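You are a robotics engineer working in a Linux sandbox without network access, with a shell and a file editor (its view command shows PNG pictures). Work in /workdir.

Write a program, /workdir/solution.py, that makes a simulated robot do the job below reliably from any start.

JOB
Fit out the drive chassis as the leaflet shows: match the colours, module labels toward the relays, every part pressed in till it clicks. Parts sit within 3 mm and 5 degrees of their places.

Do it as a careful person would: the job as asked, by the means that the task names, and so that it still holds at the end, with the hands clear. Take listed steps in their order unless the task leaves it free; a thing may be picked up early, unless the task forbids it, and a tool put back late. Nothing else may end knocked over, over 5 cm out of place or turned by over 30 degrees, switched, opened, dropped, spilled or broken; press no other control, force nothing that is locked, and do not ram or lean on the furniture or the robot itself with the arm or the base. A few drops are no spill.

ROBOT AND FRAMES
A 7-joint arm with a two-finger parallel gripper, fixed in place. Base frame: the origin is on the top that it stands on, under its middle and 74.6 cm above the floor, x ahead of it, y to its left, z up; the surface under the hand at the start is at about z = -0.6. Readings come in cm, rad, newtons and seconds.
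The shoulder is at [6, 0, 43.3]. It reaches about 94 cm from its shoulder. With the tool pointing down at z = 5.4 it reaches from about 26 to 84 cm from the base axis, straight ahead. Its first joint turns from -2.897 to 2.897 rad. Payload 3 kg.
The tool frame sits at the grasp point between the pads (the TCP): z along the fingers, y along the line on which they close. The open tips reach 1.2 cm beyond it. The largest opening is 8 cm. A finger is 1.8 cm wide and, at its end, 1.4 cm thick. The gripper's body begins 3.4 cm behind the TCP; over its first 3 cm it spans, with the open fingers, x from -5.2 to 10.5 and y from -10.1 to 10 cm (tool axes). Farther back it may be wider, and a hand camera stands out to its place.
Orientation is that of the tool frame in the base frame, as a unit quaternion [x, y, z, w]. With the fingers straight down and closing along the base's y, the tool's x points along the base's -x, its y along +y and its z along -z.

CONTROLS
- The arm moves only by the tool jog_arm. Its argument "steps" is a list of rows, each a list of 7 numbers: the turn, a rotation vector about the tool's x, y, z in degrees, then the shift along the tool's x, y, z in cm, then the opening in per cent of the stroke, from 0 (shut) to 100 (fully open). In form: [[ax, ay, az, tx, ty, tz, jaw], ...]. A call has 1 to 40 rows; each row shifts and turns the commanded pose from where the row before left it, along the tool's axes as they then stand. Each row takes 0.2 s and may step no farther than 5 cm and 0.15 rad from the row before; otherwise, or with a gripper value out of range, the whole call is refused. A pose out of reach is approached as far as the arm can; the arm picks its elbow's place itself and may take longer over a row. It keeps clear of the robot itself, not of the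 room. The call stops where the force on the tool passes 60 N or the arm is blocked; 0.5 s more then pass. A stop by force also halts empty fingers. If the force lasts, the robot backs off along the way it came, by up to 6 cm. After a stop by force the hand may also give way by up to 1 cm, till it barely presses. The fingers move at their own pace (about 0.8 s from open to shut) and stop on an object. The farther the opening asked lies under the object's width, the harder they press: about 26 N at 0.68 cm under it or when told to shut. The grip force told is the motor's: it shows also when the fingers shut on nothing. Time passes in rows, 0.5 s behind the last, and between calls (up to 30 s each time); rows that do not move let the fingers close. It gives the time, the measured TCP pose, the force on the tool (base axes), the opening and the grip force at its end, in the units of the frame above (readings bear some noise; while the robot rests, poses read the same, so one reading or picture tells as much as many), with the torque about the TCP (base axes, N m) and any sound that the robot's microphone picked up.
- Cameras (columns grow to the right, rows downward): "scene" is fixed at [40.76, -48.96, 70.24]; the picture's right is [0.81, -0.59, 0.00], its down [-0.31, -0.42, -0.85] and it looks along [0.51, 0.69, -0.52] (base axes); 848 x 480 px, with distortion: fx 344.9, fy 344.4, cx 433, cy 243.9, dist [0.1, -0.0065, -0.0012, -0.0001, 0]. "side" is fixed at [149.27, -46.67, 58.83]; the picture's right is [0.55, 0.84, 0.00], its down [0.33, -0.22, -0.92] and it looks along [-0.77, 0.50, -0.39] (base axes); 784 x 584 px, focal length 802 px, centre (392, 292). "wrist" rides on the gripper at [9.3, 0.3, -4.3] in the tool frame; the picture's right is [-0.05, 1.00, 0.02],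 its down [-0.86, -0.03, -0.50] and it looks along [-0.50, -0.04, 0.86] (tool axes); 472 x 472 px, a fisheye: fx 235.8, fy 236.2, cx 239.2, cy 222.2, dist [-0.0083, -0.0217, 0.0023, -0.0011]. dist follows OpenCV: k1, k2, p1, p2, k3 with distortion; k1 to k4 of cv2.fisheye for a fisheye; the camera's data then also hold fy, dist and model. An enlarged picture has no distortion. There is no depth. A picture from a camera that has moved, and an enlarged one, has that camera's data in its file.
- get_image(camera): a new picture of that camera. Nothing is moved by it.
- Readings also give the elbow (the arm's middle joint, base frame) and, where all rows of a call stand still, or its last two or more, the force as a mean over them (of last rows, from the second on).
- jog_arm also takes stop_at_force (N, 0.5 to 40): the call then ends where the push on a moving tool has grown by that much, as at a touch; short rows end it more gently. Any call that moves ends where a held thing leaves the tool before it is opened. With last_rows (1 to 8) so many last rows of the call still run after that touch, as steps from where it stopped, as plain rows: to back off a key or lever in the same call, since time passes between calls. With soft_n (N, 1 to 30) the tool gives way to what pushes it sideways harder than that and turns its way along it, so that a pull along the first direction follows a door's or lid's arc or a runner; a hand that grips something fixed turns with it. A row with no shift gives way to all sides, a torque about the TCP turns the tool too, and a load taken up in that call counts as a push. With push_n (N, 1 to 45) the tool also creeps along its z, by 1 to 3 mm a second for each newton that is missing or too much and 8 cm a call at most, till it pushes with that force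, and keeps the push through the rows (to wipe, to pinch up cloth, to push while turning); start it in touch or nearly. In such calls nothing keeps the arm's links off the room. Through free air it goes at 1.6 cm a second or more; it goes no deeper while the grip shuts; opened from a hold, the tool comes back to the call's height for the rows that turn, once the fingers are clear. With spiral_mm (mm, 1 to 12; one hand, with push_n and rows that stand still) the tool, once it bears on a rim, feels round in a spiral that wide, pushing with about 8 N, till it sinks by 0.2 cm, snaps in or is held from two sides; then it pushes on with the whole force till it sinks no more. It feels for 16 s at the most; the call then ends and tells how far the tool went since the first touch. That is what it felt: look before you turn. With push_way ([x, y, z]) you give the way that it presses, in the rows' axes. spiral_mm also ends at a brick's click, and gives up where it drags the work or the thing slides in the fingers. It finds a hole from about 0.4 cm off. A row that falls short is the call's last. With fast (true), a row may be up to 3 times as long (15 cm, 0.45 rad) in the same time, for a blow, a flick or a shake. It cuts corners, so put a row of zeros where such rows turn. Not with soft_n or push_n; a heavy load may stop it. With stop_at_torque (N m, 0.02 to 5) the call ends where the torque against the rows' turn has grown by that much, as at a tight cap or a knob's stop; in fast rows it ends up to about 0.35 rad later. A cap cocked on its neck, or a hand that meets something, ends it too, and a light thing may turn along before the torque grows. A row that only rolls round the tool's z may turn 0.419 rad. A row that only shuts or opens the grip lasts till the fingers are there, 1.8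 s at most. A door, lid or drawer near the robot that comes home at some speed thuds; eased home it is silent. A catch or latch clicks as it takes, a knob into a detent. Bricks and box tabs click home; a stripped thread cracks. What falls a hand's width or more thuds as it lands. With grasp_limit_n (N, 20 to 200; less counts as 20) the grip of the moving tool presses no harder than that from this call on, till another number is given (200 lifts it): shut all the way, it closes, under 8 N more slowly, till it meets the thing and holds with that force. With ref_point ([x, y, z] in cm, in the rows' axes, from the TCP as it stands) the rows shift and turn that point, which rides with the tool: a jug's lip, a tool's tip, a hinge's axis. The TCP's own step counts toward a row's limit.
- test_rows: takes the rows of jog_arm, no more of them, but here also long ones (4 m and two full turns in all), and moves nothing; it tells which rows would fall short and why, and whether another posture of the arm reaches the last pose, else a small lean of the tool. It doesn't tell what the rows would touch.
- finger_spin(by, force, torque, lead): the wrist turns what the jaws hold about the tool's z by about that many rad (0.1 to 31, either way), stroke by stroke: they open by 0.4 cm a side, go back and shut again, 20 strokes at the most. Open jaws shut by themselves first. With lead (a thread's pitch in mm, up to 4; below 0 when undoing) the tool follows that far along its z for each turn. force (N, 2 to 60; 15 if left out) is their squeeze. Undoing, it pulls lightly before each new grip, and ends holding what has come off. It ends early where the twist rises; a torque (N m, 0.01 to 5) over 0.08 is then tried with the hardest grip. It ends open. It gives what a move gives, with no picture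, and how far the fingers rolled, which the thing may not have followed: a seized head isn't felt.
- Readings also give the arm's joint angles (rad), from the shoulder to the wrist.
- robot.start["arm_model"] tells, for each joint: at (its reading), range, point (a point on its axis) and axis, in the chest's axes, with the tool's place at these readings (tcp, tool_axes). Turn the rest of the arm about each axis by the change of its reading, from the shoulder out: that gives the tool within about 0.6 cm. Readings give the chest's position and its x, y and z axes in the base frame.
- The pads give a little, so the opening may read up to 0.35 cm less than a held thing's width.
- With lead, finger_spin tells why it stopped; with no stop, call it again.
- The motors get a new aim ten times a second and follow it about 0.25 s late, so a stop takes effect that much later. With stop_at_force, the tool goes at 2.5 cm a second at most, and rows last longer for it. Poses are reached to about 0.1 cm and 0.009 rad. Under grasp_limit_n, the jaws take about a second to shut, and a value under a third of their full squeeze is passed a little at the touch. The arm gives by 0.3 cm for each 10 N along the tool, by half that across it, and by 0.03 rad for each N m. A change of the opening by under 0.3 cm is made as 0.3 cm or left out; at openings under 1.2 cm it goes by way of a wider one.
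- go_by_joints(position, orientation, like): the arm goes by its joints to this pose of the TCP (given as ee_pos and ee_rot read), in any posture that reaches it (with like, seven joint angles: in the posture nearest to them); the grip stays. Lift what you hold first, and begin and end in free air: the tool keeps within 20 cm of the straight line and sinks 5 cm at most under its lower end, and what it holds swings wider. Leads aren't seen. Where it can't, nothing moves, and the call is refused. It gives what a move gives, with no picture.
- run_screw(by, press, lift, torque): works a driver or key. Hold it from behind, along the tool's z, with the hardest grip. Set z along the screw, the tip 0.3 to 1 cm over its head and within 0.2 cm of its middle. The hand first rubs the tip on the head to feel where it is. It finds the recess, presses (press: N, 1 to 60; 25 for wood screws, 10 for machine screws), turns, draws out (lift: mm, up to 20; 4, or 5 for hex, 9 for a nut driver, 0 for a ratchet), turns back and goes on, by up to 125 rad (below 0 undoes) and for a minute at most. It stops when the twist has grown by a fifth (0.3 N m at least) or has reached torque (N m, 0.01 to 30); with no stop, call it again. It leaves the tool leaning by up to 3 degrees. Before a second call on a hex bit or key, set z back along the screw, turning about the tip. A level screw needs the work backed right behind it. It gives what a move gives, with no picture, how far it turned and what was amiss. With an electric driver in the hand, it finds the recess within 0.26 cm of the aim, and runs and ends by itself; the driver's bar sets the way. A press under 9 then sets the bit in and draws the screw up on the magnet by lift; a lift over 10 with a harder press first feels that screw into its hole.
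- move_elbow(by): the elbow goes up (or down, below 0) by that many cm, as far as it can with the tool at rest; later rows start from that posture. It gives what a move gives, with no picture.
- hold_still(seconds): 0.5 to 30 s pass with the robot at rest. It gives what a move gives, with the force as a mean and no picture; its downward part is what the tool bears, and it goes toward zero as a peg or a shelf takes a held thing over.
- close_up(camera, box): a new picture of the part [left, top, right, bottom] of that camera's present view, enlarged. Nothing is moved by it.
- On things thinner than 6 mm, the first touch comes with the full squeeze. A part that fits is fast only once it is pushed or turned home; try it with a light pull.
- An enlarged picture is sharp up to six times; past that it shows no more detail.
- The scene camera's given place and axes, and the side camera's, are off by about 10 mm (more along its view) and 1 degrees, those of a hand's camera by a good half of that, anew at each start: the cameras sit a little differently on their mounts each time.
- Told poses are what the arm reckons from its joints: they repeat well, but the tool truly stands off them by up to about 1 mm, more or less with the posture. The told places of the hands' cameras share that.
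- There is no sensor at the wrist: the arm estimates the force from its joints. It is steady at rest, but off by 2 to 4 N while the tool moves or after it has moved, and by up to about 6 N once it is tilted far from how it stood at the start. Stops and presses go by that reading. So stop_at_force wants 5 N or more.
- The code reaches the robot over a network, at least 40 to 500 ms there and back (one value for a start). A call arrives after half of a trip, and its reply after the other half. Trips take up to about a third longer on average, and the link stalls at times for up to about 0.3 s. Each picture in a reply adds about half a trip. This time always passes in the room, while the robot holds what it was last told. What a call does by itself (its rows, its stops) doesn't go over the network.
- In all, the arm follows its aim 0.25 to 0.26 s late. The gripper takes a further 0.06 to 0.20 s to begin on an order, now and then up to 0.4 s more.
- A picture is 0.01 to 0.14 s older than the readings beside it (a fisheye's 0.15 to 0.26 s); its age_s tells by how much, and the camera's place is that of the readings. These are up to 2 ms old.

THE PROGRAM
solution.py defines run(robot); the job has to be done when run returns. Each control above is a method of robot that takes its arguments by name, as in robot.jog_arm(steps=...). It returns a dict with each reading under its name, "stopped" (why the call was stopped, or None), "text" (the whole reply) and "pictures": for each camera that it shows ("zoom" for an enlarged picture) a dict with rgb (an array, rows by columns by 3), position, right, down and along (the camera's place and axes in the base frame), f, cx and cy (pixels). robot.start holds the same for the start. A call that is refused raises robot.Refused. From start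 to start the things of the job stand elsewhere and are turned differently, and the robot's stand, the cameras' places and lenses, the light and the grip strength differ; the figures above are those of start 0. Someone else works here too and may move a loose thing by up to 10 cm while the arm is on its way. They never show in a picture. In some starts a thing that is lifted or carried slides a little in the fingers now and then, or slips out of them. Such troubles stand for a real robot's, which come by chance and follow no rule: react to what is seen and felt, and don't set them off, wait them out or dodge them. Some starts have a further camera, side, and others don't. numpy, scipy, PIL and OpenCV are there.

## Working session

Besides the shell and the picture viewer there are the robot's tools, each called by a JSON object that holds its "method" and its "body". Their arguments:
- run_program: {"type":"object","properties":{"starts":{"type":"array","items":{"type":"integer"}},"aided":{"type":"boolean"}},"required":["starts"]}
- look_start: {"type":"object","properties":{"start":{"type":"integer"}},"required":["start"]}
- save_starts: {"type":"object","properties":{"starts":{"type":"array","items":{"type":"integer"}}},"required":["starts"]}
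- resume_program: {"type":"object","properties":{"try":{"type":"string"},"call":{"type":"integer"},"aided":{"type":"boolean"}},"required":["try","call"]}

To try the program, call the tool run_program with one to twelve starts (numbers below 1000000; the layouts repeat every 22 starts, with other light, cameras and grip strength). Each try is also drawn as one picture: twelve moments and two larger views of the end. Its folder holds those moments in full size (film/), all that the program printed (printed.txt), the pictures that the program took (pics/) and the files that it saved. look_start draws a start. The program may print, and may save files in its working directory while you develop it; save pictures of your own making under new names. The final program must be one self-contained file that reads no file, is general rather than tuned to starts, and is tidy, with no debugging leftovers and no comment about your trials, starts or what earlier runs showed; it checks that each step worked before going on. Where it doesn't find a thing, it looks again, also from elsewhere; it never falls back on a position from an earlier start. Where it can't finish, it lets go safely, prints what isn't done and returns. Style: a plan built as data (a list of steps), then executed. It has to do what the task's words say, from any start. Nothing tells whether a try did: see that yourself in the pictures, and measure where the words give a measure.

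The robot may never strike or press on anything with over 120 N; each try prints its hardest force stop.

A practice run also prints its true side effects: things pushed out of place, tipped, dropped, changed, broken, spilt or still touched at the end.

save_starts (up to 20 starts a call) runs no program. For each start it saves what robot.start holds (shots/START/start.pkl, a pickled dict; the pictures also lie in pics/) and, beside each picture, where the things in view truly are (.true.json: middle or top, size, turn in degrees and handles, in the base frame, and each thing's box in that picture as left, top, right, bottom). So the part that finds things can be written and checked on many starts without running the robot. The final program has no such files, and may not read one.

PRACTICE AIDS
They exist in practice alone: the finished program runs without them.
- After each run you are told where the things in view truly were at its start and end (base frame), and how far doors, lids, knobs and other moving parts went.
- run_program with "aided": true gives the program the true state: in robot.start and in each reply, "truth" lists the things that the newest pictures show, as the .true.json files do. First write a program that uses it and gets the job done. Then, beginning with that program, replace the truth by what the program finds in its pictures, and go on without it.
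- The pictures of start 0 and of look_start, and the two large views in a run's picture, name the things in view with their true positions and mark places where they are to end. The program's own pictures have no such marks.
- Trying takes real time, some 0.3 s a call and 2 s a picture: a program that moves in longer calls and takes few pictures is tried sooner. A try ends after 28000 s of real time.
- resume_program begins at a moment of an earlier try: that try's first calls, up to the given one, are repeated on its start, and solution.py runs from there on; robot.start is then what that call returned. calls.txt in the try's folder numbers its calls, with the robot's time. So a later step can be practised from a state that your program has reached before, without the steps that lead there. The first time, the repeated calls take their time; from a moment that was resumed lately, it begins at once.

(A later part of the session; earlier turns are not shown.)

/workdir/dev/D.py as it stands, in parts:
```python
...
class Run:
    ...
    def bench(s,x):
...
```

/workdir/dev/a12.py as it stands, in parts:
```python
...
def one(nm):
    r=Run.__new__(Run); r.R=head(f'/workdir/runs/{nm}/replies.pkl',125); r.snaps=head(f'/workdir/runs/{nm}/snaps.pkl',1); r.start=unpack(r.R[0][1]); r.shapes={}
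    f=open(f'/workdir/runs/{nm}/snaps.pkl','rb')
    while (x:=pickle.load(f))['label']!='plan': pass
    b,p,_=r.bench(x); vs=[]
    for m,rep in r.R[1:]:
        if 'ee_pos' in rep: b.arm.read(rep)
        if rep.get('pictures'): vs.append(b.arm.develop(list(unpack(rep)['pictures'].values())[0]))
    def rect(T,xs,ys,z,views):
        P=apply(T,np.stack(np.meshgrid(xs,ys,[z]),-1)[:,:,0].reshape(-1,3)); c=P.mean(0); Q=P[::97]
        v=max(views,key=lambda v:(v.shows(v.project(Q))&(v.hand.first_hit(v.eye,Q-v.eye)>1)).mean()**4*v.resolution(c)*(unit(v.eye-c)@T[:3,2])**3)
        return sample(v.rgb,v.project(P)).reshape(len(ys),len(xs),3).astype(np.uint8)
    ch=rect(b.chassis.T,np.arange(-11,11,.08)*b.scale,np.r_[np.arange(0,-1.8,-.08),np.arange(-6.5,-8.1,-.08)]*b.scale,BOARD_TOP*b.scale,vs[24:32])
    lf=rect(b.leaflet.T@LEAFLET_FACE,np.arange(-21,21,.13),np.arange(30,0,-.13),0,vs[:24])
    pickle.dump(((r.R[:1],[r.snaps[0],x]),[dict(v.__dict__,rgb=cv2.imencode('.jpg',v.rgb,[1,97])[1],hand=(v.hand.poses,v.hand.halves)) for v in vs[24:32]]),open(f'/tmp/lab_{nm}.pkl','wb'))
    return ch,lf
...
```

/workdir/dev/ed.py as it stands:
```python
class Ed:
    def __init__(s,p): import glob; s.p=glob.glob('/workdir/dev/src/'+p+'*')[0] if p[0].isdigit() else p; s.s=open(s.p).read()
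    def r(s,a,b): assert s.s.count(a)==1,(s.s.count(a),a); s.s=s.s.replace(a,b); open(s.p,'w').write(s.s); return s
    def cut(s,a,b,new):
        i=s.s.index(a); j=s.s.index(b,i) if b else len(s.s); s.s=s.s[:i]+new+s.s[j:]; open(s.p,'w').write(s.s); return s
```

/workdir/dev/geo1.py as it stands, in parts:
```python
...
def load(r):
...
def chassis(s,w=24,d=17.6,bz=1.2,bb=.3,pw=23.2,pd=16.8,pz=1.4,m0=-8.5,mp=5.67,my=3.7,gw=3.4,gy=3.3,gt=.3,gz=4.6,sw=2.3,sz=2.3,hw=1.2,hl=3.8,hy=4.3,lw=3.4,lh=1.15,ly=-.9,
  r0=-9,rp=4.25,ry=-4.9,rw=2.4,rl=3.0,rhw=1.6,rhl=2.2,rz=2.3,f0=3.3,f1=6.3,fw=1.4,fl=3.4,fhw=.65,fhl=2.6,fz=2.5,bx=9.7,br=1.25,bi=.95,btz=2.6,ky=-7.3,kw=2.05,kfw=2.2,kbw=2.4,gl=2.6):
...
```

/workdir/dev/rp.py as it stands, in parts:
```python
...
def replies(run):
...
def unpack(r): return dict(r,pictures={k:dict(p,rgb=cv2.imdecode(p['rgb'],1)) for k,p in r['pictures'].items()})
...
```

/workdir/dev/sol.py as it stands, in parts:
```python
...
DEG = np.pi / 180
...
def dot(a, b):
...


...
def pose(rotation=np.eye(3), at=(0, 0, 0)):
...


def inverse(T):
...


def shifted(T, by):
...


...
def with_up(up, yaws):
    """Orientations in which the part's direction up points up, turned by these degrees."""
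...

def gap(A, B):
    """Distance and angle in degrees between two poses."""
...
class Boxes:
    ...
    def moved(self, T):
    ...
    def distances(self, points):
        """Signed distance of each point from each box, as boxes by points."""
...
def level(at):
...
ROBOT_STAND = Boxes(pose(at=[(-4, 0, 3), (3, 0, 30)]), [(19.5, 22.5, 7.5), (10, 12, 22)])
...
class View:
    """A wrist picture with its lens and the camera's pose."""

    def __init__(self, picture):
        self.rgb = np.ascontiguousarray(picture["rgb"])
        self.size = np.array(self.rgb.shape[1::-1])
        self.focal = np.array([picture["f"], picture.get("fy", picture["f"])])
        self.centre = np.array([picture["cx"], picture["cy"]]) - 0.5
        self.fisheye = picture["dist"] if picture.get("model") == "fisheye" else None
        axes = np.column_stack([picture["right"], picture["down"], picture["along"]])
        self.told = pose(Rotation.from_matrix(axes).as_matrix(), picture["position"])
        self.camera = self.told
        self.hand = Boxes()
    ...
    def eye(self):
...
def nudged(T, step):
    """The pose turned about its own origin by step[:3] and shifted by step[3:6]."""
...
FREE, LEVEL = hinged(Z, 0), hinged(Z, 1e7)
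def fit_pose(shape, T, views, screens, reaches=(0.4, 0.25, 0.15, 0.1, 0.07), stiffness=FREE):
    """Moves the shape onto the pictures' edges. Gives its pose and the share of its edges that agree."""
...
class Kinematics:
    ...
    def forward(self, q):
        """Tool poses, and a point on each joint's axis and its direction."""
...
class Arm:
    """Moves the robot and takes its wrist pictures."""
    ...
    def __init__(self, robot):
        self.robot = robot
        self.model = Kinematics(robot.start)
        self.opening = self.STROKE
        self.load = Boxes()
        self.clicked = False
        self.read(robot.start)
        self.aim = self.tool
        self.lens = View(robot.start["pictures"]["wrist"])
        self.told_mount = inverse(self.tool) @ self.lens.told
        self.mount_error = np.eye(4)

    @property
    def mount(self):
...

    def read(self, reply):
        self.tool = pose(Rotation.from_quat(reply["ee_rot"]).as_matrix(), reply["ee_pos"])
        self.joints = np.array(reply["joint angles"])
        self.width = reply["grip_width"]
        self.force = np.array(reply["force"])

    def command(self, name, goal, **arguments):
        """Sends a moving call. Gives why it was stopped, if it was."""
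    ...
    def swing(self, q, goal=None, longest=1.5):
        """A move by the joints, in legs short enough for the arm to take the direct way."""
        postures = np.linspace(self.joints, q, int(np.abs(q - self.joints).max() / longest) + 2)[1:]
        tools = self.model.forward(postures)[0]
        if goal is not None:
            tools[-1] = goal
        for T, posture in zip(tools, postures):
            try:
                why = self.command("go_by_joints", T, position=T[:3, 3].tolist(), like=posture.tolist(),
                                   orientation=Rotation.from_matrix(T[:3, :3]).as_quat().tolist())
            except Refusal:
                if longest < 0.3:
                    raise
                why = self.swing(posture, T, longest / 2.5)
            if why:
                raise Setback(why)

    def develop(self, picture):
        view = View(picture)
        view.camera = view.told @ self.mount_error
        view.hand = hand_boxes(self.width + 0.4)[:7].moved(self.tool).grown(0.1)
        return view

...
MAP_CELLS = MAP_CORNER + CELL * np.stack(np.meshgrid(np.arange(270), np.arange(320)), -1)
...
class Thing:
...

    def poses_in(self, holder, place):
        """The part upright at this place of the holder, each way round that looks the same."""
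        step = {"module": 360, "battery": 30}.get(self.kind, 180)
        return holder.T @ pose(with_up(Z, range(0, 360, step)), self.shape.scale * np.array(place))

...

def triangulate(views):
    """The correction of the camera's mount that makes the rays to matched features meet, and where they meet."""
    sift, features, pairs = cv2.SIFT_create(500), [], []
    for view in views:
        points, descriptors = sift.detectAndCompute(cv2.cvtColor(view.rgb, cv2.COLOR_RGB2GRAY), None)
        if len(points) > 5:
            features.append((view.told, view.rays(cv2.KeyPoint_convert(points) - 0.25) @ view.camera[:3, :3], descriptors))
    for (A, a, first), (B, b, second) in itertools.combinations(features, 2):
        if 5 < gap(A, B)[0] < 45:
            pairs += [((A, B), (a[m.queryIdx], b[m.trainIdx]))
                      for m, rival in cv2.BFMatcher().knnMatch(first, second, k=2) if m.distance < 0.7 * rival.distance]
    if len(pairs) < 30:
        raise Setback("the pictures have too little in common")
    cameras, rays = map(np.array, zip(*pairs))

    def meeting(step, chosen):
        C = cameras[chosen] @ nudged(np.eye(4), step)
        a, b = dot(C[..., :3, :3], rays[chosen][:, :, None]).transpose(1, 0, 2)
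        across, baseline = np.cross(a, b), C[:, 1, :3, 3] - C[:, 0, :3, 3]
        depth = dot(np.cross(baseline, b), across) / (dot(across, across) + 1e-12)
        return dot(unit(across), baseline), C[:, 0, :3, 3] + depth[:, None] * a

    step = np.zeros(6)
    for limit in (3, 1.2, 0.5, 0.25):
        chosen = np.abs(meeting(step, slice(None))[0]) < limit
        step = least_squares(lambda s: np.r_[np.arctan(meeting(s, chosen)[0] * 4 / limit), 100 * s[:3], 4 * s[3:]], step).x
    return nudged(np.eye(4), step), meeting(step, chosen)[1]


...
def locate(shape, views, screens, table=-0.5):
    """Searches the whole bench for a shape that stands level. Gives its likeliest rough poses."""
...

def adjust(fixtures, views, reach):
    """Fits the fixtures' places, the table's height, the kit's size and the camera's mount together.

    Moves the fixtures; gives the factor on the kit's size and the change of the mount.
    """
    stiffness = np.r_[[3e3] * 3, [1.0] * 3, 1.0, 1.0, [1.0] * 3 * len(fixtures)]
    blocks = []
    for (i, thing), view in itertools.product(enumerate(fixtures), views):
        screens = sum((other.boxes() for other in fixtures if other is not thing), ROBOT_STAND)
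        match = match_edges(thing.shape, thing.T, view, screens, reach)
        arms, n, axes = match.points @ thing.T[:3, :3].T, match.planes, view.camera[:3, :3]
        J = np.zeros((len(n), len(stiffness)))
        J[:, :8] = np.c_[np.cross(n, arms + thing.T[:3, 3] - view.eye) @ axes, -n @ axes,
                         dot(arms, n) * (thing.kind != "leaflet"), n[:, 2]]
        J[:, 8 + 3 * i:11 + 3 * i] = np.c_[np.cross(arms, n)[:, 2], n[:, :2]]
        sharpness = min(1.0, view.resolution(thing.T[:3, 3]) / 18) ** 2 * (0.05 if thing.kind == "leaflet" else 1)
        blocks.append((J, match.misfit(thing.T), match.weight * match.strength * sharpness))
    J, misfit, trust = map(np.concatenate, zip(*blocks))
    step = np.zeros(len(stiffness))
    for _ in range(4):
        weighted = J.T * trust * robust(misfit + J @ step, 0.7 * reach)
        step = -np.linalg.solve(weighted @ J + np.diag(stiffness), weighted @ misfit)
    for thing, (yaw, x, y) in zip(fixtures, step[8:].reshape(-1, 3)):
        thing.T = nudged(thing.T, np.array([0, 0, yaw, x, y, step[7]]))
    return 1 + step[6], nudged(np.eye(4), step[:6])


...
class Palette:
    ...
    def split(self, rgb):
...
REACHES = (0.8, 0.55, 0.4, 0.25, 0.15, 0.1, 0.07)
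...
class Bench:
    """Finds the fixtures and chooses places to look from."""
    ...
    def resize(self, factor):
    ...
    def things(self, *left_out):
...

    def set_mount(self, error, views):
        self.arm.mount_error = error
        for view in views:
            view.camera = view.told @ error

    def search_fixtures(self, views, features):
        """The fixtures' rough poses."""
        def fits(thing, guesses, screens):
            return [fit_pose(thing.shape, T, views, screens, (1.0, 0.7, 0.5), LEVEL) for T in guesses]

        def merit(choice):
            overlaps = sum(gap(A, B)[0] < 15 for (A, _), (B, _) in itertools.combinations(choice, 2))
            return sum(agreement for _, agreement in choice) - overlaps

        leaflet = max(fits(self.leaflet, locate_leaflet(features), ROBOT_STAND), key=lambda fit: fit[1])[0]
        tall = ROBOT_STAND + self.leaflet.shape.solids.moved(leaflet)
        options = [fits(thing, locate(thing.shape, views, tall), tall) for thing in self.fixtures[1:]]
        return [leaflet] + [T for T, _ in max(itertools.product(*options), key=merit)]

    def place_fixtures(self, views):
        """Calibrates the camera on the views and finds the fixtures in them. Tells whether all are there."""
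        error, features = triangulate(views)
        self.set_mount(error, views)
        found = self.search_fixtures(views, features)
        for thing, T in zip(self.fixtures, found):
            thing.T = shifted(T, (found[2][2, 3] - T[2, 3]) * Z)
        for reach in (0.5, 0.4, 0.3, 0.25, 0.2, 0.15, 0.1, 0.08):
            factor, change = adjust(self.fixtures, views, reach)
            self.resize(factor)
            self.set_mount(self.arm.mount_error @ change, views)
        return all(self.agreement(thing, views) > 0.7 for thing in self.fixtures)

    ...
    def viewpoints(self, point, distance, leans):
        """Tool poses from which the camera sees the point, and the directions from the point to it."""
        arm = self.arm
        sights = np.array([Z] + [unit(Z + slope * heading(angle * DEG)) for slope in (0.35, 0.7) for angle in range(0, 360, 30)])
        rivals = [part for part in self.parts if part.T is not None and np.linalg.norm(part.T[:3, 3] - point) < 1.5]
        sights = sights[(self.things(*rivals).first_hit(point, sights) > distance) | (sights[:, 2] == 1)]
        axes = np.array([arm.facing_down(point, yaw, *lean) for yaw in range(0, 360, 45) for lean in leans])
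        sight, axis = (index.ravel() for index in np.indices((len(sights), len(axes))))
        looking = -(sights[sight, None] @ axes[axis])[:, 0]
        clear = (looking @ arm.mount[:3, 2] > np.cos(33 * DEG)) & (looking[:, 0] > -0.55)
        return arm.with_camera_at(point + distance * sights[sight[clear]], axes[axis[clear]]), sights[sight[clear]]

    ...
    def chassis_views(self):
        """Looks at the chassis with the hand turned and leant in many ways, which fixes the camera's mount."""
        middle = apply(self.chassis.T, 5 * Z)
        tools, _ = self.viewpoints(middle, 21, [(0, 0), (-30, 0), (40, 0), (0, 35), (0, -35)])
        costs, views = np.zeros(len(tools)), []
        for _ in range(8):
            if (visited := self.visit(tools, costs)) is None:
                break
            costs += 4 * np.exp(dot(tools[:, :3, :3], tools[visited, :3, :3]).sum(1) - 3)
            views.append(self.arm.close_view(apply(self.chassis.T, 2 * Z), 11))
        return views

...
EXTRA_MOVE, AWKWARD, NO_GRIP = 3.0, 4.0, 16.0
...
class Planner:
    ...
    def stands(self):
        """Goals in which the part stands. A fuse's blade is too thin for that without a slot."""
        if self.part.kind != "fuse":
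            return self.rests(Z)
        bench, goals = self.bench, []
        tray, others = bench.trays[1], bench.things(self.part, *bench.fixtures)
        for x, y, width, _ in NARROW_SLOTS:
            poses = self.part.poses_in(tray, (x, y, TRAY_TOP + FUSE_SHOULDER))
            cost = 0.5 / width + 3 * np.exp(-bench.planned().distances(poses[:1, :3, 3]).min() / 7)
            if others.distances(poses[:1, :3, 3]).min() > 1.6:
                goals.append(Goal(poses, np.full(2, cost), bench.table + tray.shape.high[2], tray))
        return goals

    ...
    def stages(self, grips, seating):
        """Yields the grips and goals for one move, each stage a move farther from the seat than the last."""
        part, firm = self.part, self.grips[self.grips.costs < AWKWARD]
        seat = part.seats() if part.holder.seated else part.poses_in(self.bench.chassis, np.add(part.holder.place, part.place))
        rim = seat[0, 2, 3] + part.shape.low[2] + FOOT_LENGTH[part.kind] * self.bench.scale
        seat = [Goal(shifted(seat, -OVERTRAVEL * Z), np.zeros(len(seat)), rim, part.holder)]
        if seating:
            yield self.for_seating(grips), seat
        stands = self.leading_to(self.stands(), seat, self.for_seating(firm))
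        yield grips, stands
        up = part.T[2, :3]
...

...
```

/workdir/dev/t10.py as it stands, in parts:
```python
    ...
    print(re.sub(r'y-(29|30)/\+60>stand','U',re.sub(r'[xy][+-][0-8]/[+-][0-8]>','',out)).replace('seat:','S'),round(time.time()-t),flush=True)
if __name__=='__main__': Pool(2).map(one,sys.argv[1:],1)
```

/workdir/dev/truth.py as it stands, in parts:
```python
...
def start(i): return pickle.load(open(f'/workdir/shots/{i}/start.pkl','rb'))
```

```bash
cd /workdir/dev; export OMP_NUM_THREADS=1 OPENBLAS_NUM_THREADS=1; python3 - <<'E'
from ed import Ed
Ed('30').r('''    """A wrist picture with its lens and the camera's pose."""

    def __init__(self, picture):
''','''    """A wrist picture with its lens, the camera's pose and the arm's posture."""

    def __init__(self, picture, joints):
        self.joints = joints
''')
a=Ed('40')
a.r('''        self.clicked = False
        self.read(robot.start)''','''        self.clicked = False
        self.mount_error, self.joint_errors = np.eye(4), np.zeros(7)
        self.read(robot.start)''')
a.r('''View(robot.start["pictures"]["wrist"])''','''View(robot.start["pictures"]["wrist"], self.joints)''')
a.r('''self.lens.told
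        self.mount_error = np.eye(4)
''','''self.lens.told
''')
a.cut('''    def read(self, reply):''','''        self.width = reply''','''    def deviation(self, q):
        """What turns a told pose into the true one, in this posture."""
        true, told = self.model.forward(np.array([q + self.joint_errors, q]))[0]
        return true @ inverse(told)

    def correct(self, views):
        for view in views:
            view.camera = self.deviation(view.joints) @ view.told @ self.mount_error

    def read(self, reply):
        self.joints = np.array(reply["joint angles"])
        self.tool = self.deviation(self.joints) @ pose(Rotation.from_quat(reply["ee_rot"]).as_matrix(), reply["ee_pos"])
''')
a.r('''            try:
                why = self.command("go_by_joints", T, position=T[:3, 3].tolist(), like=posture.tolist(),
                                   orientation=Rotation.from_matrix(T[:3, :3]).as_quat().tolist())''','''            told = inverse(self.deviation(posture)) @ T
            try:
                why = self.command("go_by_joints", T, position=told[:3, 3].tolist(), like=posture.tolist(),
                                   orientation=Rotation.from_matrix(told[:3, :3]).as_quat().tolist())''')
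a.r('''        view = View(picture)
        view.camera = view.told @ self.mount_error
''','''        view = View(picture, self.joints)
        self.correct([view])
''')
f=Ed('50')
f.cut('def adjust(','    blocks = []','''def adjust(fixtures, views, model, reach):
    """Fits the fixtures' places, the table's height, the kit's size, the camera's mount and the joints' zeros together.

    Moves the fixtures; gives the factor on the kit's size and the changes of the mount and of the joints' zeros.
    """
    stiffness = np.r_[[3e3] * 3, [1.0] * 3, 1.0, 1.0, [1.0] * 3 * len(fixtures), [1e4] * 5]
''')
f.r('''        sharpness = min(''','''        _, (pivots,), (hinges,) = model.forward(view.joints[None])
        J[:, -5:] = dot(np.cross(arms[:, None] + thing.T[:3, 3] - pivots, hinges), n[:, None])[:, 1:6]
        sharpness = min(''')
f.r('step[8:].reshape','step[8:-5].reshape').r('''nudged(np.eye(4), step[:6])
''','''nudged(np.eye(4), step[:6]), np.r_[0, step[-5:], 0]
''')
f.cut('    def poses_in(','''

def triangulate''','''    def poses_in(self, frame, place):
        """The part upright at this place in a holder's frame, each way round that looks the same."""
        step = {"module": 360, "battery": 30}.get(self.kind, 180)
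        return frame @ pose(with_up(Z, range(0, 360, step)), self.shape.scale * np.array(place))

    def seats(self):
        """Its poses once it and its holder are in."""
        return self.poses_in(self.holder.T if self.holder.seated else self.holder.seats()[0], self.place)

    def at_seat(self, T, proud=0.0):
        """Whether this pose is that of its seat, or higher by no more than proud."""
        seats = self.seats()
        off, angle = (T - seats[0])[:3, 3], min(gap(T, seat)[1] for seat in seats)
        square = angle < 5 or self.kind == "battery" and T[2, 2] > np.cos(5 * DEG)
        return square and np.hypot(*off[:2]) < 0.4 and -0.4 < off[2] < 0.3 + proud
''')
s=Ed('70')
s.cut('    def set_mount(','    def search_fixtures','')
s.r('''        error, features = triangulate(views)
        self.set_mount(error, views)
''','''        arm = self.arm
        arm.mount_error, features = triangulate(views)
        arm.joint_errors = np.zeros(7)
        arm.correct(views)
''')
s.r('''            factor, change = adjust(self.fixtures, views, reach)
            self.resize(factor)
            self.set_mount(self.arm.mount_error @ change, views)
''','''            factor, of_mount, of_joints = adjust(self.fixtures, views, arm.model, reach)
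            self.resize(factor)
            arm.mount_error, arm.joint_errors = arm.mount_error @ of_mount, arm.joint_errors + of_joints
            arm.correct(views)
''')
s.r("which fixes the camera's mount.","which fixes the calibration.")
p=Ed('80')
p.r('poses_in(tray, (x','poses_in(tray.T, (x')
p.r('''        part, firm = self.part, self.grips[self.grips.costs < AWKWARD]
        seat = part.seats() if part.holder.seated else part.poses_in(self.bench.chassis, np.add(part.holder.place, part.place))
''','''        part, seat, firm = self.part, self.part.seats(), self.grips[self.grips.costs < AWKWARD]
''')
E
cat > t16.py <<'E'
from D import *
for nm in sys.argv[1:]:
    nf=int([l for l in open(f'/workdir/runs/{nm}/log.txt') if 'FIXTURES' in l][0].split(']')[0][1:])
    f=open(f'/workdir/runs/{nm}/replies.pkl','rb'); R=[pickle.load(f) for _ in range(nf+1)]
    class Rb: start=unpack(R[0][1])
    b=Bench(Arm(Rb)); views=[]
    for _,rep in R[1:]:
        if 'ee_pos' in rep: b.arm.read(rep)
        if rep.get('pictures'): views.append(b.arm.develop(list(unpack(rep)['pictures'].values())[0]))
    ok1=b.place_fixtures(views[:-8]); j1=b.arm.joint_errors; ok=b.place_fixtures(views)
    out=np.array([(fit_pose(b.chassis.shape,b.chassis.T,[v],b.things(b.chassis),REACHES[2:],LEVEL)[0]-b.chassis.T)[:3,3] for v in views[-8:]])
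    print(nm[-3:],ok1,ok,(1e3*j1[1:6]).round(1),(1e3*b.arm.joint_errors[1:6]).round(1),'rms',np.sqrt((out**2).mean(0)).round(3),b.chassis.T[:3,3].round(2),round(b.scale,3),flush=True)
E
(python3 t16.py 020_start167 020_start164 020_start165 020_start166 020_start168 020_start169 > o1.txt 2>&1 &  sleep 2; python3 t16.py 020_start17{0,1,2,3,4,5} > o2.txt 2>&1; wait); cat o1.txt o2.txt; W=140 ./lg 020_start171 300 352 " \. "
```

```text
167 True True [ 6.8 -0.8  3.   3.6 -0.2] [ 0.2 -0.8  1.1  5.1 -2.5] rms [0.012 0.01  0.028] [55.11  4.08 -0.88] 0.989
164 True True [0.9 0.7 0.4 0.4 0.3] [-1.4  0.7  1.1  0.7  0.1] rms [0.007 0.008 0.016] [56.77  9.51 -0.09] 0.998
165 True True [ 3.6  1.3 -0.1 -2.9  0.4] [ 1.1 -0.1 -0.3 -2.9  0.3] rms [0.009 0.01  0.02 ] [46.96 36.66 -0.74] 0.966
166 True True [ 1.7 -0.3 -0.1  0.2 -1.1] [-0.1 -0.3  0.8  0.3 -0.5] rms [0.004 0.007 0.014] [40.66 43.35 -0.37] 0.968
168 True True [-0.8 -0.   0.8 -0.5  0.9] [-1.  -1.   0.2 -0.8  0.4] rms [0.009 0.011 0.013] [57.8  26.81 -0.06] 0.963
169 True True [ 3.   0.3  3.6 -0.6  0.8] [-1.6 -0.1  1.   0.4 -0.4] rms [0.01  0.005 0.018] [55.18 14.97  0.03] 0.999
170 True True [ 0.6  0.9  0.2 -2.6  0.7] [-1.5  0.5  1.  -1.  -0.1] rms [0.015 0.012 0.03 ] [43.41 38.79 -0.89] 0.973
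171 True True [ 1.1  0.   1.   0.2 -2. ] [ 3.9 -0.3 -3.2  0.9 -0.3] rms [0.013 0.01  0.019] [38.77 39.87 -0.27] 0.929
172 True True [ 2.5 -0.4  0.5  0.4 -1.8] [-0.8 -0.5  0.5 -0.2  0.1] rms [0.01  0.009 0.016] [45.72 37.33 -0.46] 0.992
173 True True [-0.5  0.8  1.  -1.3 -0.8] [-0.   0.6 -0.   0.  -0.1] rms [0.007 0.008 0.012] [52.43 30.81 -0.3 ] 0.969
174 True True [-1.7 -2.1  1.9  0.6 -1.5] [ 1.7 -1.2 -1.8  0.  -0.8] rms [0.012 0.02  0.014] [56.49 19.64 -0.55] 0.983
175 True True [ 0.  -0.2  1.3  0.2  0.4] [-2.4 -0.8  2.7 -1.3 -0.2] rms [0.012 0.014 0.016] [57.25 26.92 -0.17] 0.927
[300] refit chassis 0.89 d[ 0.01 -0. -0. ] r[ 0. 0. -0.]
[312] push True True peak 21.1 left -0.02
[313] let go at [40.2 43.8 4.26] up[-0. -0. 1.] in holder [ 0.06 0.04 -0.02] click True
[316] CHECK orange module True 0.97
[316] PLAN yellow module y-30/+60 o1.6 w5.94>stand:8 tcp[0.81 0. 0.93] to[57. 23.5 4.57] 462
[317] SETBACK the arm can't get there
yellow module: the arm can't get there
[326] INSPECT yellow module [70.18 18.69 1.04] 0.94 [70.2 18.67 1.05] up[ 1. -0. -0.]
[326] PLAN yellow module y+30/-60 o1.6 w5.94>stand:8 tcp[1.35 0. 2.49] to[57. 23.5 4.57] 472
[327] SETBACK the arm can't get there
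yellow module: the arm can't get there
[336] INSPECT yellow module [70.2 18.67 1.05] 0.94 [70.19 18.67 1.02] up[ 1. 0. -0.]
[336] PLAN yellow module y-30/+60 o1.6 w5.94>stand:11 tcp[0.81 0. 2.49] to[57. 23.5 4.57] 481
[337] SETBACK the arm can't get there
yellow module: the arm can't get there
[346] INSPECT yellow module [70.19 18.67 1.02] 0.94 [70.18 18.68 1.04] up[ 1. -0. 0.]
[346] PLAN yellow module y-7/-7 o1.6 w5.94>lie:12 tcp[ 0.57 0. -0.04] to[64.5 -2. 1.05] 491
[350] sight 0.97 d[ 0. 0.01 -0.01] r[-0. -0. -0.]
[352] sight 0.95 d[ 0. 0. -0.01] r[-0. 0. 0.]
```

```bash
cd /workdir/dev; export OMP_NUM_THREADS=1 OPENBLAS_NUM_THREADS=1; python3 - <<'E'
from ed import Ed
f=Ed('50')
f.cut('def adjust(','    blocks = []','''def adjust(fixtures, views, arm, reach):
    """Fits the fixtures' places, the table's height, the kit's size, the camera's mount and the joints' zeros together.

    Moves the fixtures and calibrates the arm. Gives the factor on the kit's size.
    """
    stiffness = np.r_[[3e3] * 3, [1.0] * 3, 1.0, 1.0, [1.0] * 3 * len(fixtures), [JS] * 5]
    drift = np.r_[np.zeros(len(stiffness) - 5), arm.joint_errors[1:6]]
''')
f.r('= model.forward(','= arm.model.forward(').r('''np.diag(stiffness), weighted @ misfit)''','''np.diag(stiffness), weighted @ misfit + stiffness * drift)''')
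f.r('''    return 1 + step[6], nudged(np.eye(4), step[:6]), np.r_[0, step[-5:], 0]
''','''    arm.mount_error = arm.mount_error @ nudged(np.eye(4), step[:6])
    arm.joint_errors[1:6] += step[-5:]
    arm.correct(views)
    return 1 + step[6]
''')
Ed('70').cut('''            factor, of_mount''','''        return all(self.agreement''','''            self.resize(adjust(self.fixtures, views, arm, reach))
''')
E
cat > t16.py <<'E'
from D import *
TR={164:(56.8,9.5,4.6,8.3,3.6,3.1),165:(46.9,36.7,3.9,7.4,2.97,2.45),166:(40.7,43.4,4.3,7.83,3.37,2.9),167:(55.2,4.1,3.9,7.6,3.0,2.5),168:(57.8,26.9,4.5,8.05,3.6,3.1),169:(55.2,15,4.8,8.4,3.8,3.3),170:(43.5,38.7,3.8,7.3,2.8,2.3),171:(38.8,39.8,4.3,7.7,3.4,2.9),172:(45.7,37.4,4.3,7.9,3.3,2.8),173:(52.5,30.8,4.4,7.9,3.4,2.9),174:(56.5,19.7,4.2,7.8,3.3,2.8),175:(57.3,27,4.2,7.6,3.3,2.8)}
for k in map(int,sys.argv[1:]):
    nm=f'020_start{k}'; ln=[l for l in open(f'/workdir/runs/{nm}/log.txt') if 'FIXTURES' in l][0]; nf=int(ln.split(']')[0][1:])
    f=open(f'/workdir/runs/{nm}/replies.pkl','rb'); R=[pickle.load(f) for _ in range(nf+1)]
    class Rb: start=unpack(R[0][1])
    b=Bench(Arm(Rb)); views=[]
    for _,rep in R[1:]:
        if 'ee_pos' in rep: b.arm.read(rep)
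        if rep.get('pictures'): views.append(b.arm.develop(list(unpack(rep)['pictures'].values())[0]))
    sol.JS=1e9; b.place_fixtures(views); o=str(k)
    for sol.JS in (1e9,3e5,1e5,3e4,1e4):
        for reach in (0.25,0.2,0.15,0.1,0.08): b.resize(adjust(b.fixtures,views,b.arm,reach))
        out=np.array([(fit_pose(b.chassis.shape,b.chassis.T,[v],b.things(b.chassis),REACHES[2:],LEVEL)[0]-b.chassis.T)[:3,3] for v in views[-8:]])
        dz=b.table+b.scale*np.mean([4.8,8.45,3.78,3.28])-np.mean(TR[k][2:])
        o+=' | %.3f dz%+.2f mz%+.2f j%.1f'%(np.sqrt((out**2).sum(1).mean()),dz,(b.arm.mount-b.arm.told_mount)[2,3],1e3*np.linalg.norm(b.arm.joint_errors))
    print(o,flush=True)
E
(python3 t16.py 164 165 166 167 168 169 > o1.txt 2>&1 &  sleep 2; python3 t16.py 17{0,1,2,3,4,5} > o2.txt 2>&1; wait); cat o1.txt o2.txt
```

```text
164 | 0.028 dz+0.04 mz-1.36 j0.0 | 0.023 dz+0.04 mz-1.36 j0.6 | 0.021 dz+0.04 mz-1.36 j0.8 | 0.020 dz+0.05 mz-1.36 j1.0 | 0.020 dz+0.06 mz-1.36 j1.3
165 | 0.054 dz-0.03 mz+1.13 j0.0 | 0.028 dz-0.02 mz+1.10 j1.9 | 0.024 dz-0.02 mz+1.10 j2.5 | 0.024 dz-0.01 mz+1.09 j2.9 | 0.024 dz-0.01 mz+1.09 j3.0
166 | 0.015 dz-0.03 mz-0.23 j0.0 | 0.015 dz-0.03 mz-0.22 j0.2 | 0.015 dz-0.04 mz-0.22 j0.4 | 0.015 dz-0.05 mz-0.21 j0.7 | 0.016 dz-0.06 mz-0.21 j0.9
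167 | 0.431 dz-0.75 mz-0.30 j0.0 | 0.510 dz-0.63 mz-0.26 j0.3 | 0.304 dz-0.34 mz-0.28 j2.0 | 0.033 dz-0.10 mz-0.21 j5.4 | 0.033 dz-0.12 mz-0.20 j5.7
168 | 0.023 dz-0.04 mz+1.06 j0.0 | 0.020 dz-0.03 mz+1.05 j0.6 | 0.019 dz-0.02 mz+1.04 j0.9 | 0.019 dz-0.01 mz+1.04 j1.2 | 0.019 dz+0.00 mz+1.03 j1.4
169 | 0.024 dz-0.00 mz-0.28 j0.0 | 0.022 dz-0.01 mz-0.27 j0.4 | 0.021 dz-0.01 mz-0.27 j0.5 | 0.021 dz-0.00 mz-0.27 j0.7 | 0.021 dz+0.00 mz-0.26 j1.0
170 | 0.041 dz-0.03 mz+0.01 j0.0 | 0.037 dz-0.02 mz+0.01 j0.6 | 0.036 dz-0.02 mz+0.01 j0.8 | 0.036 dz-0.01 mz+0.02 j1.1 | 0.036 dz-0.00 mz+0.02 j1.5
171 | 0.034 dz-0.02 mz+0.69 j0.0 | 0.029 dz-0.03 mz+0.71 j0.6 | 0.027 dz-0.03 mz+0.71 j1.0 | 0.026 dz-0.04 mz+0.71 j1.4 | 0.025 dz-0.06 mz+0.70 j2.2
172 | 0.024 dz-0.03 mz-0.34 j0.0 | 0.022 dz-0.02 mz-0.34 j0.2 | 0.022 dz-0.02 mz-0.33 j0.4 | 0.021 dz-0.01 mz-0.33 j0.6 | 0.021 dz-0.01 mz-0.33 j0.8
173 | 0.018 dz-0.03 mz+0.60 j0.0 | 0.016 dz-0.03 mz+0.60 j0.2 | 0.016 dz-0.03 mz+0.60 j0.4 | 0.016 dz-0.03 mz+0.60 j0.5 | 0.016 dz-0.03 mz+0.60 j0.5
174 | 0.032 dz+0.01 mz+2.09 j0.0 | 0.029 dz-0.03 mz+2.11 j1.0 | 0.029 dz-0.05 mz+2.12 j1.3 | 0.029 dz-0.06 mz+2.11 j1.6 | 0.029 dz-0.07 mz+2.11 j1.9
175 | 0.032 dz+0.00 mz+0.81 j0.0 | 0.026 dz+0.01 mz+0.80 j0.8 | 0.026 dz+0.01 mz+0.80 j1.1 | 0.026 dz+0.02 mz+0.80 j1.4 | 0.025 dz+0.03 mz+0.81 j2.0
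```

```bash
cd /workdir/dev; export OMP_NUM_THREADS=1 OPENBLAS_NUM_THREADS=1; sed -i 's/\[JS\] \* 5/[4e4] * 5/' src/50*.py
python3 - <<'E'
s=open('t16.py').read().split('    sol.JS=1e9')[0]
open('t17.py','w').write(s+'''
    A=sol.adjust
    def adj(fx,vs,arm,reach):
        r=A(fx,vs,arm,reach); o.append('%.2f/%.3f'%(b.table,b.scale*r)); return r
    sol.adjust=adj
    for vs,reset in ((views[:-8],1),(views,0),(views,1)):
        if reset: b.resize(0.965/b.scale)
        o=[]; b.place_fixtures(vs); print(k,*o[::2],o[-1],'agree',[round(float(fit_pose(t.shape,t.T,vs,b.things(t),(0.15,),LEVEL)[1]),2) for t in b.fixtures[1:]],flush=True)
    sol.adjust=A
''')
E
(python3 t17.py 167 164 > o1.txt 2>&1 &  sleep 2; python3 t17.py 171 175 > o2.txt 2>&1; wait); cat o1.txt o2.txt
```

```text
167 -1.88/0.979 -1.63/0.987 -1.41/0.987 -1.40/0.988 -1.40/0.988 agree [0.63, 0.4, 0.72]
167 -0.81/0.988 -0.87/0.989 -0.87/0.989 -0.87/0.989 -0.87/0.989 agree [0.76, 0.89, 0.76]
167 -1.93/0.980 -1.82/0.987 -1.79/0.987 -1.79/0.988 -1.78/0.989 agree [0.52, 0.67, 0.42]
164 -1.01/0.994 -1.08/0.998 -1.07/0.999 -1.06/0.999 -1.06/0.999 agree [0.68, 0.88, 0.86]
164 -0.13/0.998 -0.12/0.998 -0.12/0.998 -0.12/0.998 -0.12/0.998 agree [0.78, 0.89, 0.86]
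164 -0.09/0.994 -0.12/0.998 -0.12/0.998 -0.12/0.998 -0.12/0.998 agree [0.78, 0.89, 0.86]
171 0.23/0.948 0.43/0.927 0.45/0.927 0.46/0.927 0.46/0.927 agree [0.61, 0.97, 0.8]
171 -0.24/0.929 -0.21/0.929 -0.20/0.929 -0.18/0.930 -0.18/0.930 agree [0.73, 0.96, 0.8]
171 -0.56/0.948 -0.22/0.930 -0.20/0.929 -0.18/0.930 -0.18/0.930 agree [0.73, 0.96, 0.8]
175 -0.25/0.946 -0.02/0.928 -0.01/0.928 -0.01/0.928 -0.01/0.928 agree [0.62, 0.83, 0.8]
175 -0.25/0.927 -0.21/0.927 -0.21/0.927 -0.21/0.927 -0.22/0.927 agree [0.74, 0.84, 0.79]
175 -0.58/0.946 -0.23/0.927 -0.21/0.927 -0.21/0.927 -0.22/0.927 agree [0.74, 0.84, 0.79]
```

```bash
cd /workdir/dev; export OMP_NUM_THREADS=1 OPENBLAS_NUM_THREADS=1
python3 - <<'E'
s=open('t16.py').read().split('    sol.JS=1e9')[0]
open('t17.py','w').write(s+'''
    b.place_fixtures(views[:-8]); b.place_fixtures(views); a=b.arm
    good=[t.T for t in b.fixtures],b.scale,a.mount_error
    for dz in (-2.2,-1.2,1.2,2.2):
        o=[]
        for widest,n in ((0.5,8),(1.0,10),(1.6,12)):
            for t,T in zip(b.fixtures,good[0]): t.T=shifted(T,dz*Z)
            b.resize(good[1]/b.scale); a.joint_errors=np.zeros(7); a.mount_error=inverse(a.told_mount)@shifted(a.told_mount@good[2],-dz*Z); a.correct(views)
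            for reach in np.geomspace(widest,0.08,n): b.resize(adjust(b.fixtures,views,a,reach))
            o.append('%+.2f(%.2f)'%(b.table-good[0][0][2,3],fit_pose(b.chassis.shape,b.chassis.T,views,b.things(b.chassis),(0.15,),LEVEL)[1]))
        print(k,dz,*o,flush=True)
''')
E
(python3 t17.py 167 164 > o1.txt 2>&1 &  sleep 2; python3 t17.py 171 174 > o2.txt 2>&1; wait); cat o1.txt o2.txt
```

```text
167 -2.2 -2.30(0.34) -2.14(0.48) -1.04(0.59)
167 -1.2 -0.42(0.64) -0.00(0.76) -0.00(0.76)
167 1.2 +0.00(0.76) -0.00(0.76) -0.00(0.76)
167 2.2 +2.18(0.41) +1.84(0.50) +0.74(0.63)
164 -2.2 -2.32(0.42) -1.99(0.47) -0.53(0.67)
164 -1.2 -0.42(0.68) +0.00(0.78) -0.00(0.78)
164 1.2 +0.46(0.69) +0.00(0.78) -0.00(0.78)
164 2.2 +2.07(0.42) +1.80(0.56) +1.19(0.61)
171 -2.2 -2.11(0.41) -1.55(0.48) -0.00(0.73)
171 -1.2 -0.42(0.66) -0.00(0.73) -0.00(0.73)
171 1.2 +0.00(0.73) -0.00(0.73) -0.00(0.73)
171 2.2 +2.13(0.42) +1.45(0.49) -0.00(0.73)
174 -2.2 -1.95(0.45) -1.06(0.54) -0.00(0.75)
174 -1.2 -0.35(0.64) -0.00(0.75) -0.00(0.75)
174 1.2 -0.00(0.75) -0.00(0.75) -0.00(0.75)
174 2.2 +2.16(0.45) +1.69(0.44) -0.00(0.75)
```

```bash
cd /workdir/dev; export OMP_NUM_THREADS=1 OPENBLAS_NUM_THREADS=1
python3 - <<'E'
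from ed import Ed
Ed('70').r('for reach in (0.5, 0.4, 0.3, 0.25, 0.2, 0.15, 0.1, 0.08):','for reach in np.geomspace(1.6, 0.08, 22):')
E
cat > t18.py <<'E'
from D import *
import re
for nm in sys.argv[1:]:
    nm=nm.replace(':','_start'); ln=[l for l in open(f'/workdir/runs/{nm}/log.txt') if 'FIXTURES' in l][0]; nf=int(ln.split(']')[0][1:])
    f=open(f'/workdir/runs/{nm}/replies.pkl','rb'); R=[pickle.load(f) for _ in range(nf+1)]
    old=pickle.load(open(f'/workdir/runs/{nm}/snaps.pkl','rb'))
    class Rb: start=unpack(R[0][1])
    b=Bench(Arm(Rb)); views=[]
    for _,rep in R[1:]:
        if 'ee_pos' in rep: b.arm.read(rep)
        if rep.get('pictures'): views.append(b.arm.develop(list(unpack(rep)['pictures'].values())[0]))
    t0=time.time(); ok1=b.place_fixtures(views[:24]); z1=b.table; g1=[np.linalg.norm((t.T-T)[:2,3]) for t,T in zip(b.fixtures,old['Ts'])]; ok=b.place_fixtures(views)
    print(nm[-3:],ok1,ok,'z1 %+.1f'%(z1-b.table),np.round(g1,1),np.round([gap(t.T,T)[0] for t,T in zip(b.fixtures,old['Ts'])],2),[round(float(fit_pose(t.shape,t.T,views,b.things(t),(0.15,),LEVEL)[1]),2) for t in b.fixtures[1:]],round(time.time()-t0),flush=True)
E
ls /workdir/runs/01[5678]*/replies.pkl | cut -d/ -f4 | tr '\n' ' '
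(timeout 560 python3 t18.py 020:{164..174} > o1.txt 2>&1 &  sleep 2; timeout 560 python3 t18.py 020:175 018:{154,155,159,160,161,163} 017:135 016:{134,136,140} > o2.txt 2>&1; wait); cat o1.txt o2.txt | tail -24
```

```text
015_start111 015_start116 015_start117 015_start119 016_start132 016_start134 016_start135 016_start136 016_start137 016_start140 016_start142 016_start144 016_start146 016_start147 016_start151 016_start153 017_start135 017_start142 017_start143 017_start144 017_start145 017_start146 017_start148 017_start149 017_start150 017_start151 017_start152 017_start153 018_start143 018_start144 018_start145 018_start149 018_start151 018_start153 018_start154 018_start155 018_start159 018_start160 018_start161 018_start163 164 True True z1 -0.4 [0. 0. 0. 0.] [0.04 0.05 0.06 0.06] [0.78, 0.89, 0.86] 26
165 True True z1 +1.0 [0.1 0.1 0.1 0.1] [0.13 0.07 0.12 0.12] [0.76, 0.84, 0.93] 27
166 True True z1 +0.4 [0. 0. 0. 0.] [0.02 0.03 0.03 0.03] [0.76, 0.85, 0.9] 26
167 True True z1 -0.0 [ 0.2  0.2 45.5  0.1] [0.3  0.18 0.29 0.24] [0.76, 0.89, 0.76] 26
168 True True z1 +1.4 [0.1 0.1 0.1 0.1] [0.06 0.07 0.07 0.08] [0.75, 0.84, 0.86] 26
169 True True z1 -0.5 [ 0.1  0.  40.5  0. ] [0.02 0.01 0.02 0.02] [0.77, 0.96, 0.84] 27
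170 True True z1 +0.2 [0.  0.1 0.  0. ] [0.04 0.02 0.03 0.04] [0.75, 0.84, 0.84] 26
171 True True z1 +1.0 [0.  0.1 0.1 0.1] [0.08 0.07 0.09 0.11] [0.73, 0.96, 0.8] 26
172 True True z1 -0.3 [0. 0. 0. 0.] [0.03 0.03 0.03 0.04] [0.7, 0.89, 0.8] 26
173 True True z1 +1.3 [0.1 0.1 0.1 0.1] [0.03 0.03 0.04 0.02] [0.73, 0.78, 0.87] 27
174 True True z1 +2.7 [0.1 0.2 0.2 0.2] [0.11 0.12 0.14 0.16] [0.75, 0.84, 0.85] 32
175 True True z1 +0.4 [0.1 0.  0.1 0.1] [0.08 0.07 0.08 0.09] [0.74, 0.84, 0.79] 27
154 True True z1 +0.1 [0. 0. 0. 0.] [0.06 0.06 0.07 0.07] [0.8, 0.97, 0.86] 27
155 True True z1 -0.0 [0. 0. 0. 0.] [0.02 0.01 0.01 0.01] [0.75, 0.89, 0.79] 26
159 True True z1 -0.1 [0. 0. 0. 0.] [0.04 0.04 0.05 0.06] [0.74, 0.9, 0.78] 26
160 True True z1 +1.7 [0.1 0.1 0.1 0.2] [0.03 0.04 0.04 0.04] [0.69, 0.86, 0.77] 28
161 True True z1 +1.9 [0.9 0.2 0.2 0.2] [0.12 0.11 0.13 0.14] [0.75, 0.78, 0.82] 27
163 True True z1 +2.0 [0.1 0.2 0.2 0.2] [0.05 0.04 0.05 0.05] [0.69, 0.74, 0.77] 26
135 True True z1 +0.0 [0.1 0.1 0.  0. ] [0.09 0.06 0.09 0.09] [0.75, 0.78, 0.83] 27
134 True True z1 +0.5 [0. 0. 0. 0.] [0.04 0.05 0.04 0.05] [0.78, 0.99, 0.85] 26
136 True True z1 +0.9 [0.1 0.1 0.1 0.1] [0.08 0.07 0.09 0.1 ] [0.71, 0.92, 0.88] 27
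140 True True z1 +0.3 [0.  0.  0.  0.1] [0.03 0.03 0.03 0.03] [0.78, 0.87, 0.85] 26
```

```bash
cd /workdir/dev; export OMP_NUM_THREADS=1 OPENBLAS_NUM_THREADS=1; sed -n '/^def peaks/,/^def adjust/p' src/50*.py
cat > t19.py <<'E'
exec(open('t18.py').read().split('    t0=')[0].replace('for nm in sys.argv[1:]:','def load(nm):')+'    return b,views,old')
if __name__=='__main__':
  for nm in sys.argv[1:]:
    b,views,old=load(nm); vs=views[:24]; b.arm.mount_error,_=triangulate(vs); b.arm.correct(vs)
    tall=ROBOT_STAND+b.leaflet.shape.solids.moved(old['Ts'][0]); t=b.trays[0]; print(nm,'true',old['Ts'][2][:3,3],(b.arm.mount_error-old['mount'])[:3,3])
    for T in list(locate(t.shape,vs,tall))+[old['Ts'][2]]:
        F,s=fit_pose(t.shape,T,vs,tall,(1.0,0.7,0.5),LEVEL); print(T[:2,3],np.round(gap(T,old['Ts'][2])),F[:3,3].round(1),round(s,2),round(fit_pose(t.shape,F,vs,tall,(0.35,0.25),LEVEL)[1],2))
E
python3 t19.py 020:167 020:169
```

```text
def peaks(response, count, apart):
    """Rows and columns of the highest local maxima of a map."""
    rows, columns = np.nonzero(response >= cv2.dilate(response, np.ones((2 * int(apart / CELL) + 1,) * 2)))
    best = np.argsort(-response[rows, columns])[:count]
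    return list(zip(rows[best], columns[best]))


def locate(shape, views, screens, table=-0.5):
    """Searches the whole bench for a shape that stands level. Gives its likeliest rough poses."""
    lines = shape.lines[np.abs(shape.lines[:, 5]) < 0.1]
    layers = np.round(lines[:, 2] / 2)
    rows, columns = np.meshgrid(*map(np.fft.fftfreq, MAP_CELLS.shape[:2]), indexing="ij")
    smoothing = np.exp(-15 * (rows ** 2 + columns ** 2))
    spectra = {layer: smoothing * np.fft.fft2(edge_map(views, table + lines[layers == layer, 2].mean(), screens))
               for layer in np.unique(layers)}
    best, best_yaw = np.zeros((2,) + smoothing.shape)
    for yaw in np.arange(0, 360, 3) * DEG:
        cells = np.round(lines[:, :3] @ turn(Z * yaw).T / CELL).astype(int)
        doubled = ((lines[:, 3] + 1j * lines[:, 4]) * np.exp(1j * yaw)) ** 2
        product = 0
        for layer, spectrum in spectra.items():
            template, chosen = np.zeros_like(spectrum), layers == layer
            np.add.at(template, (cells[chosen, 1], cells[chosen, 0]), doubled[chosen])
            product = product + spectrum * np.fft.fft2(template).conj()
        response = np.fft.ifft2(product).real
        best_yaw[response > best], best = yaw, np.maximum(best, response)
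    return [pose(turn(Z * (best_yaw[cell] + flip)), (*MAP_CELLS[cell], table))
            for cell in peaks(best, 3, 3) for flip in (0, np.pi)]


def adjust(fixtures, views, arm, reach):
020:167 true [ 52.486 -24.159  -0.694] [ 0.014 -0.141  0.208]
[ 52.5 -24. ] [0. 0.] [ 52.5 -23.8   0.1] 0.89 0.76
[ 52.5 -24. ] [  0. 180.] [ 52.5 -23.8   0.1] 0.78 0.66
[51.5 29.5] [54. 18.] [51.4 29.5 -0.2] 0.63 0.4
[51.5 29.5] [ 54. 162.] [51.4 29.6 -0.2] 0.62 0.39
[26. 13.] [46. 72.] [25.5 12.4 -2.1] 0.94 0.88
[26. 13.] [ 46. 108.] [25.5 12.4 -2. ] 0.88 0.83
[ 52.486 -24.159] [0. 0.] [ 52.5 -23.8   0.1] 0.89 0.76
020:169 true [ 56.398 -11.505   0.005] [ 0.095 -0.044  0.263]
[ 56.5 -11.5] [1. 1.] [ 56.5 -11.3   0.3] 0.8 0.46
[ 56.5 -11.5] [  1. 179.] [ 56.6 -11.3   0.3] 0.61 0.45
[49.  37.5] [50. 11.] [49.1 37.4  0.2] 0.5 0.41
[49.  37.5] [ 50. 169.] [49.  37.4  0.3] 0.48 0.38
[21.5 36.5] [ 59. 169.] [21.5 36.1 -0.8] 0.28 0.23
[21.5 36.5] [59. 11.] [21.4 36.1 -0.8] 0.28 0.22
[ 56.398 -11.505] [0. 0.] [ 56.5 -11.3   0.4] 0.81 0.45
```

```bash
cd /workdir/dev; export OMP_NUM_THREADS=1 OPENBLAS_NUM_THREADS=1; python3 - <<'E'
from ed import Ed
Ed('50').r('''np.maximum(best, response)
    return [pose''','''np.maximum(best, response)
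    best[screens.distances(np.insert(MAP_CELLS, 2, table, 2).reshape(-1, 3)).min(0).reshape(best.shape) < 6] *= 0.1
    return [pose''').r('"""Searches the whole bench for a shape that stands level. Gives its likeliest rough poses."""','"""Searches the bench, away from the screens, for a shape that stands level. Gives its likeliest rough poses."""')
Ed('70').r('''        for thing, T in zip(self.fixtures, found):
            thing.T = shifted(T, (found[2][2, 3] - T[2, 3]) * Z)
''','''        table = np.median([T[2, 3] for T in found[1:]])
        for thing, T in zip(self.fixtures, found):
            thing.T = shifted(T, (table - T[2, 3]) * Z)
''')
E
cat > t20.py <<'E'
from t19 import *
for nm in sys.argv[1:]:
    b,views,old=load(nm); vs=views[:24]; b.arm.mount_error,ft=triangulate(vs); b.arm.correct(vs)
    found=b.search_fixtures(vs,ft); tall=ROBOT_STAND+b.leaflet.shape.solids.moved(found[0]); o=''
    for t,G in zip(b.fixtures[1:],old['Ts'][1:]):
        F=[fit_pose(t.shape,T,vs,tall,(1.0,0.7,0.5),LEVEL) for T in locate(t.shape,vs,tall)]
        o+=' | %.2f flip %.2f else %.2f'%tuple(max([s for T,s in F if c(*gap(T,G))],default=0) for c in (lambda d,a:d<4 and a<9,lambda d,a:d<4 and a>9,lambda d,a:d>4))
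    print(nm,all(gap(A,B)[0]<4 and gap(A,B)[1]<9 for A,B in zip(found,old['Ts'])),o,flush=True)
E
(timeout 560 python3 t20.py 020:{164..174} > o1.txt 2>&1 &  sleep 2; timeout 560 python3 t20.py 020:175 018:{154,155,159,160,161,163} 017:135 016:{134,136,140} > o2.txt 2>&1; wait); cat o1.txt o2.txt | tail -24 | sed 's/0\././g'
```

```text
020:164 True  | .86 flip .63 else .49 | .77 flip .67 else .66 | .78 flip .50 else .53
020:165 True  | .92 flip .65 else .62 | .91 flip .87 else .71 | .98 flip .61 else .66
020:166 True  | .90 flip .66 else .63 | .90 flip .85 else .75 | .96 flip .67 else .66
020:167 True  | .88 flip .61 else .50 | .89 flip .78 else .63 | .88 flip .56 else .57
020:168 True  | .91 flip .65 else .53 | .93 flip .86 else .73 | .95 flip .66 else .62
020:169 True  | .87 flip .59 else .53 | .80 flip .61 else .50 | .74 flip .44 else .52
020:170 True  | .90 flip .62 else .51 | .94 flip .88 else .74 | .95 flip .63 else .65
020:171 True  | .85 flip .66 else .60 | .80 flip .70 else .65 | .81 flip .54 else .51
020:172 True  | .86 flip .59 else .27 | .80 flip .70 else .65 | .86 flip .57 else .49
020:173 True  | .87 flip .60 else .65 | .87 flip .82 else .71 | .95 flip .64 else .69
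020:174 True  | .87 flip .62 else .43 | .92 flip .86 else .76 | .95 flip .67 else .63
020:175 True  | .84 flip .64 else .62 | .77 flip .70 else .67 | .81 flip .58 else .56
018:154 True  | .91 flip .66 else .46 | .99 flip .84 else .72 | .95 flip .67 else .57
018:155 True  | .90 flip .66 else .39 | .93 flip .83 else .74 | .91 flip .65 else .59
018:159 True  | .87 flip .61 else .51 | .85 flip .72 else .63 | .77 flip .54 else .51
018:160 True  | .82 flip .60 else .60 | .95 flip .84 else .71 | .92 flip .64 else .61
018:161 True  | .88 flip .65 else .46 | .90 flip .86 else .74 | .94 flip .62 else .68
018:163 True  | .85 flip .58 else .65 | .86 flip .82 else .79 | .93 flip .64 else .66
017:135 True  | .91 flip .65 else .37 | .88 flip .84 else .74 | .96 flip .64 else .69
016:134 True  | .88 flip .62 else .46 | .90 flip .77 else .71 | .86 flip .62 else .51
016:136 True  | .87 flip .62 else .63 | .98 flip .85 else .72 | .97 flip .63 else .58
016:140 True  | .89 flip .65 else .59 | .92 flip .88 else .72 | .94 flip .65 else .69
```

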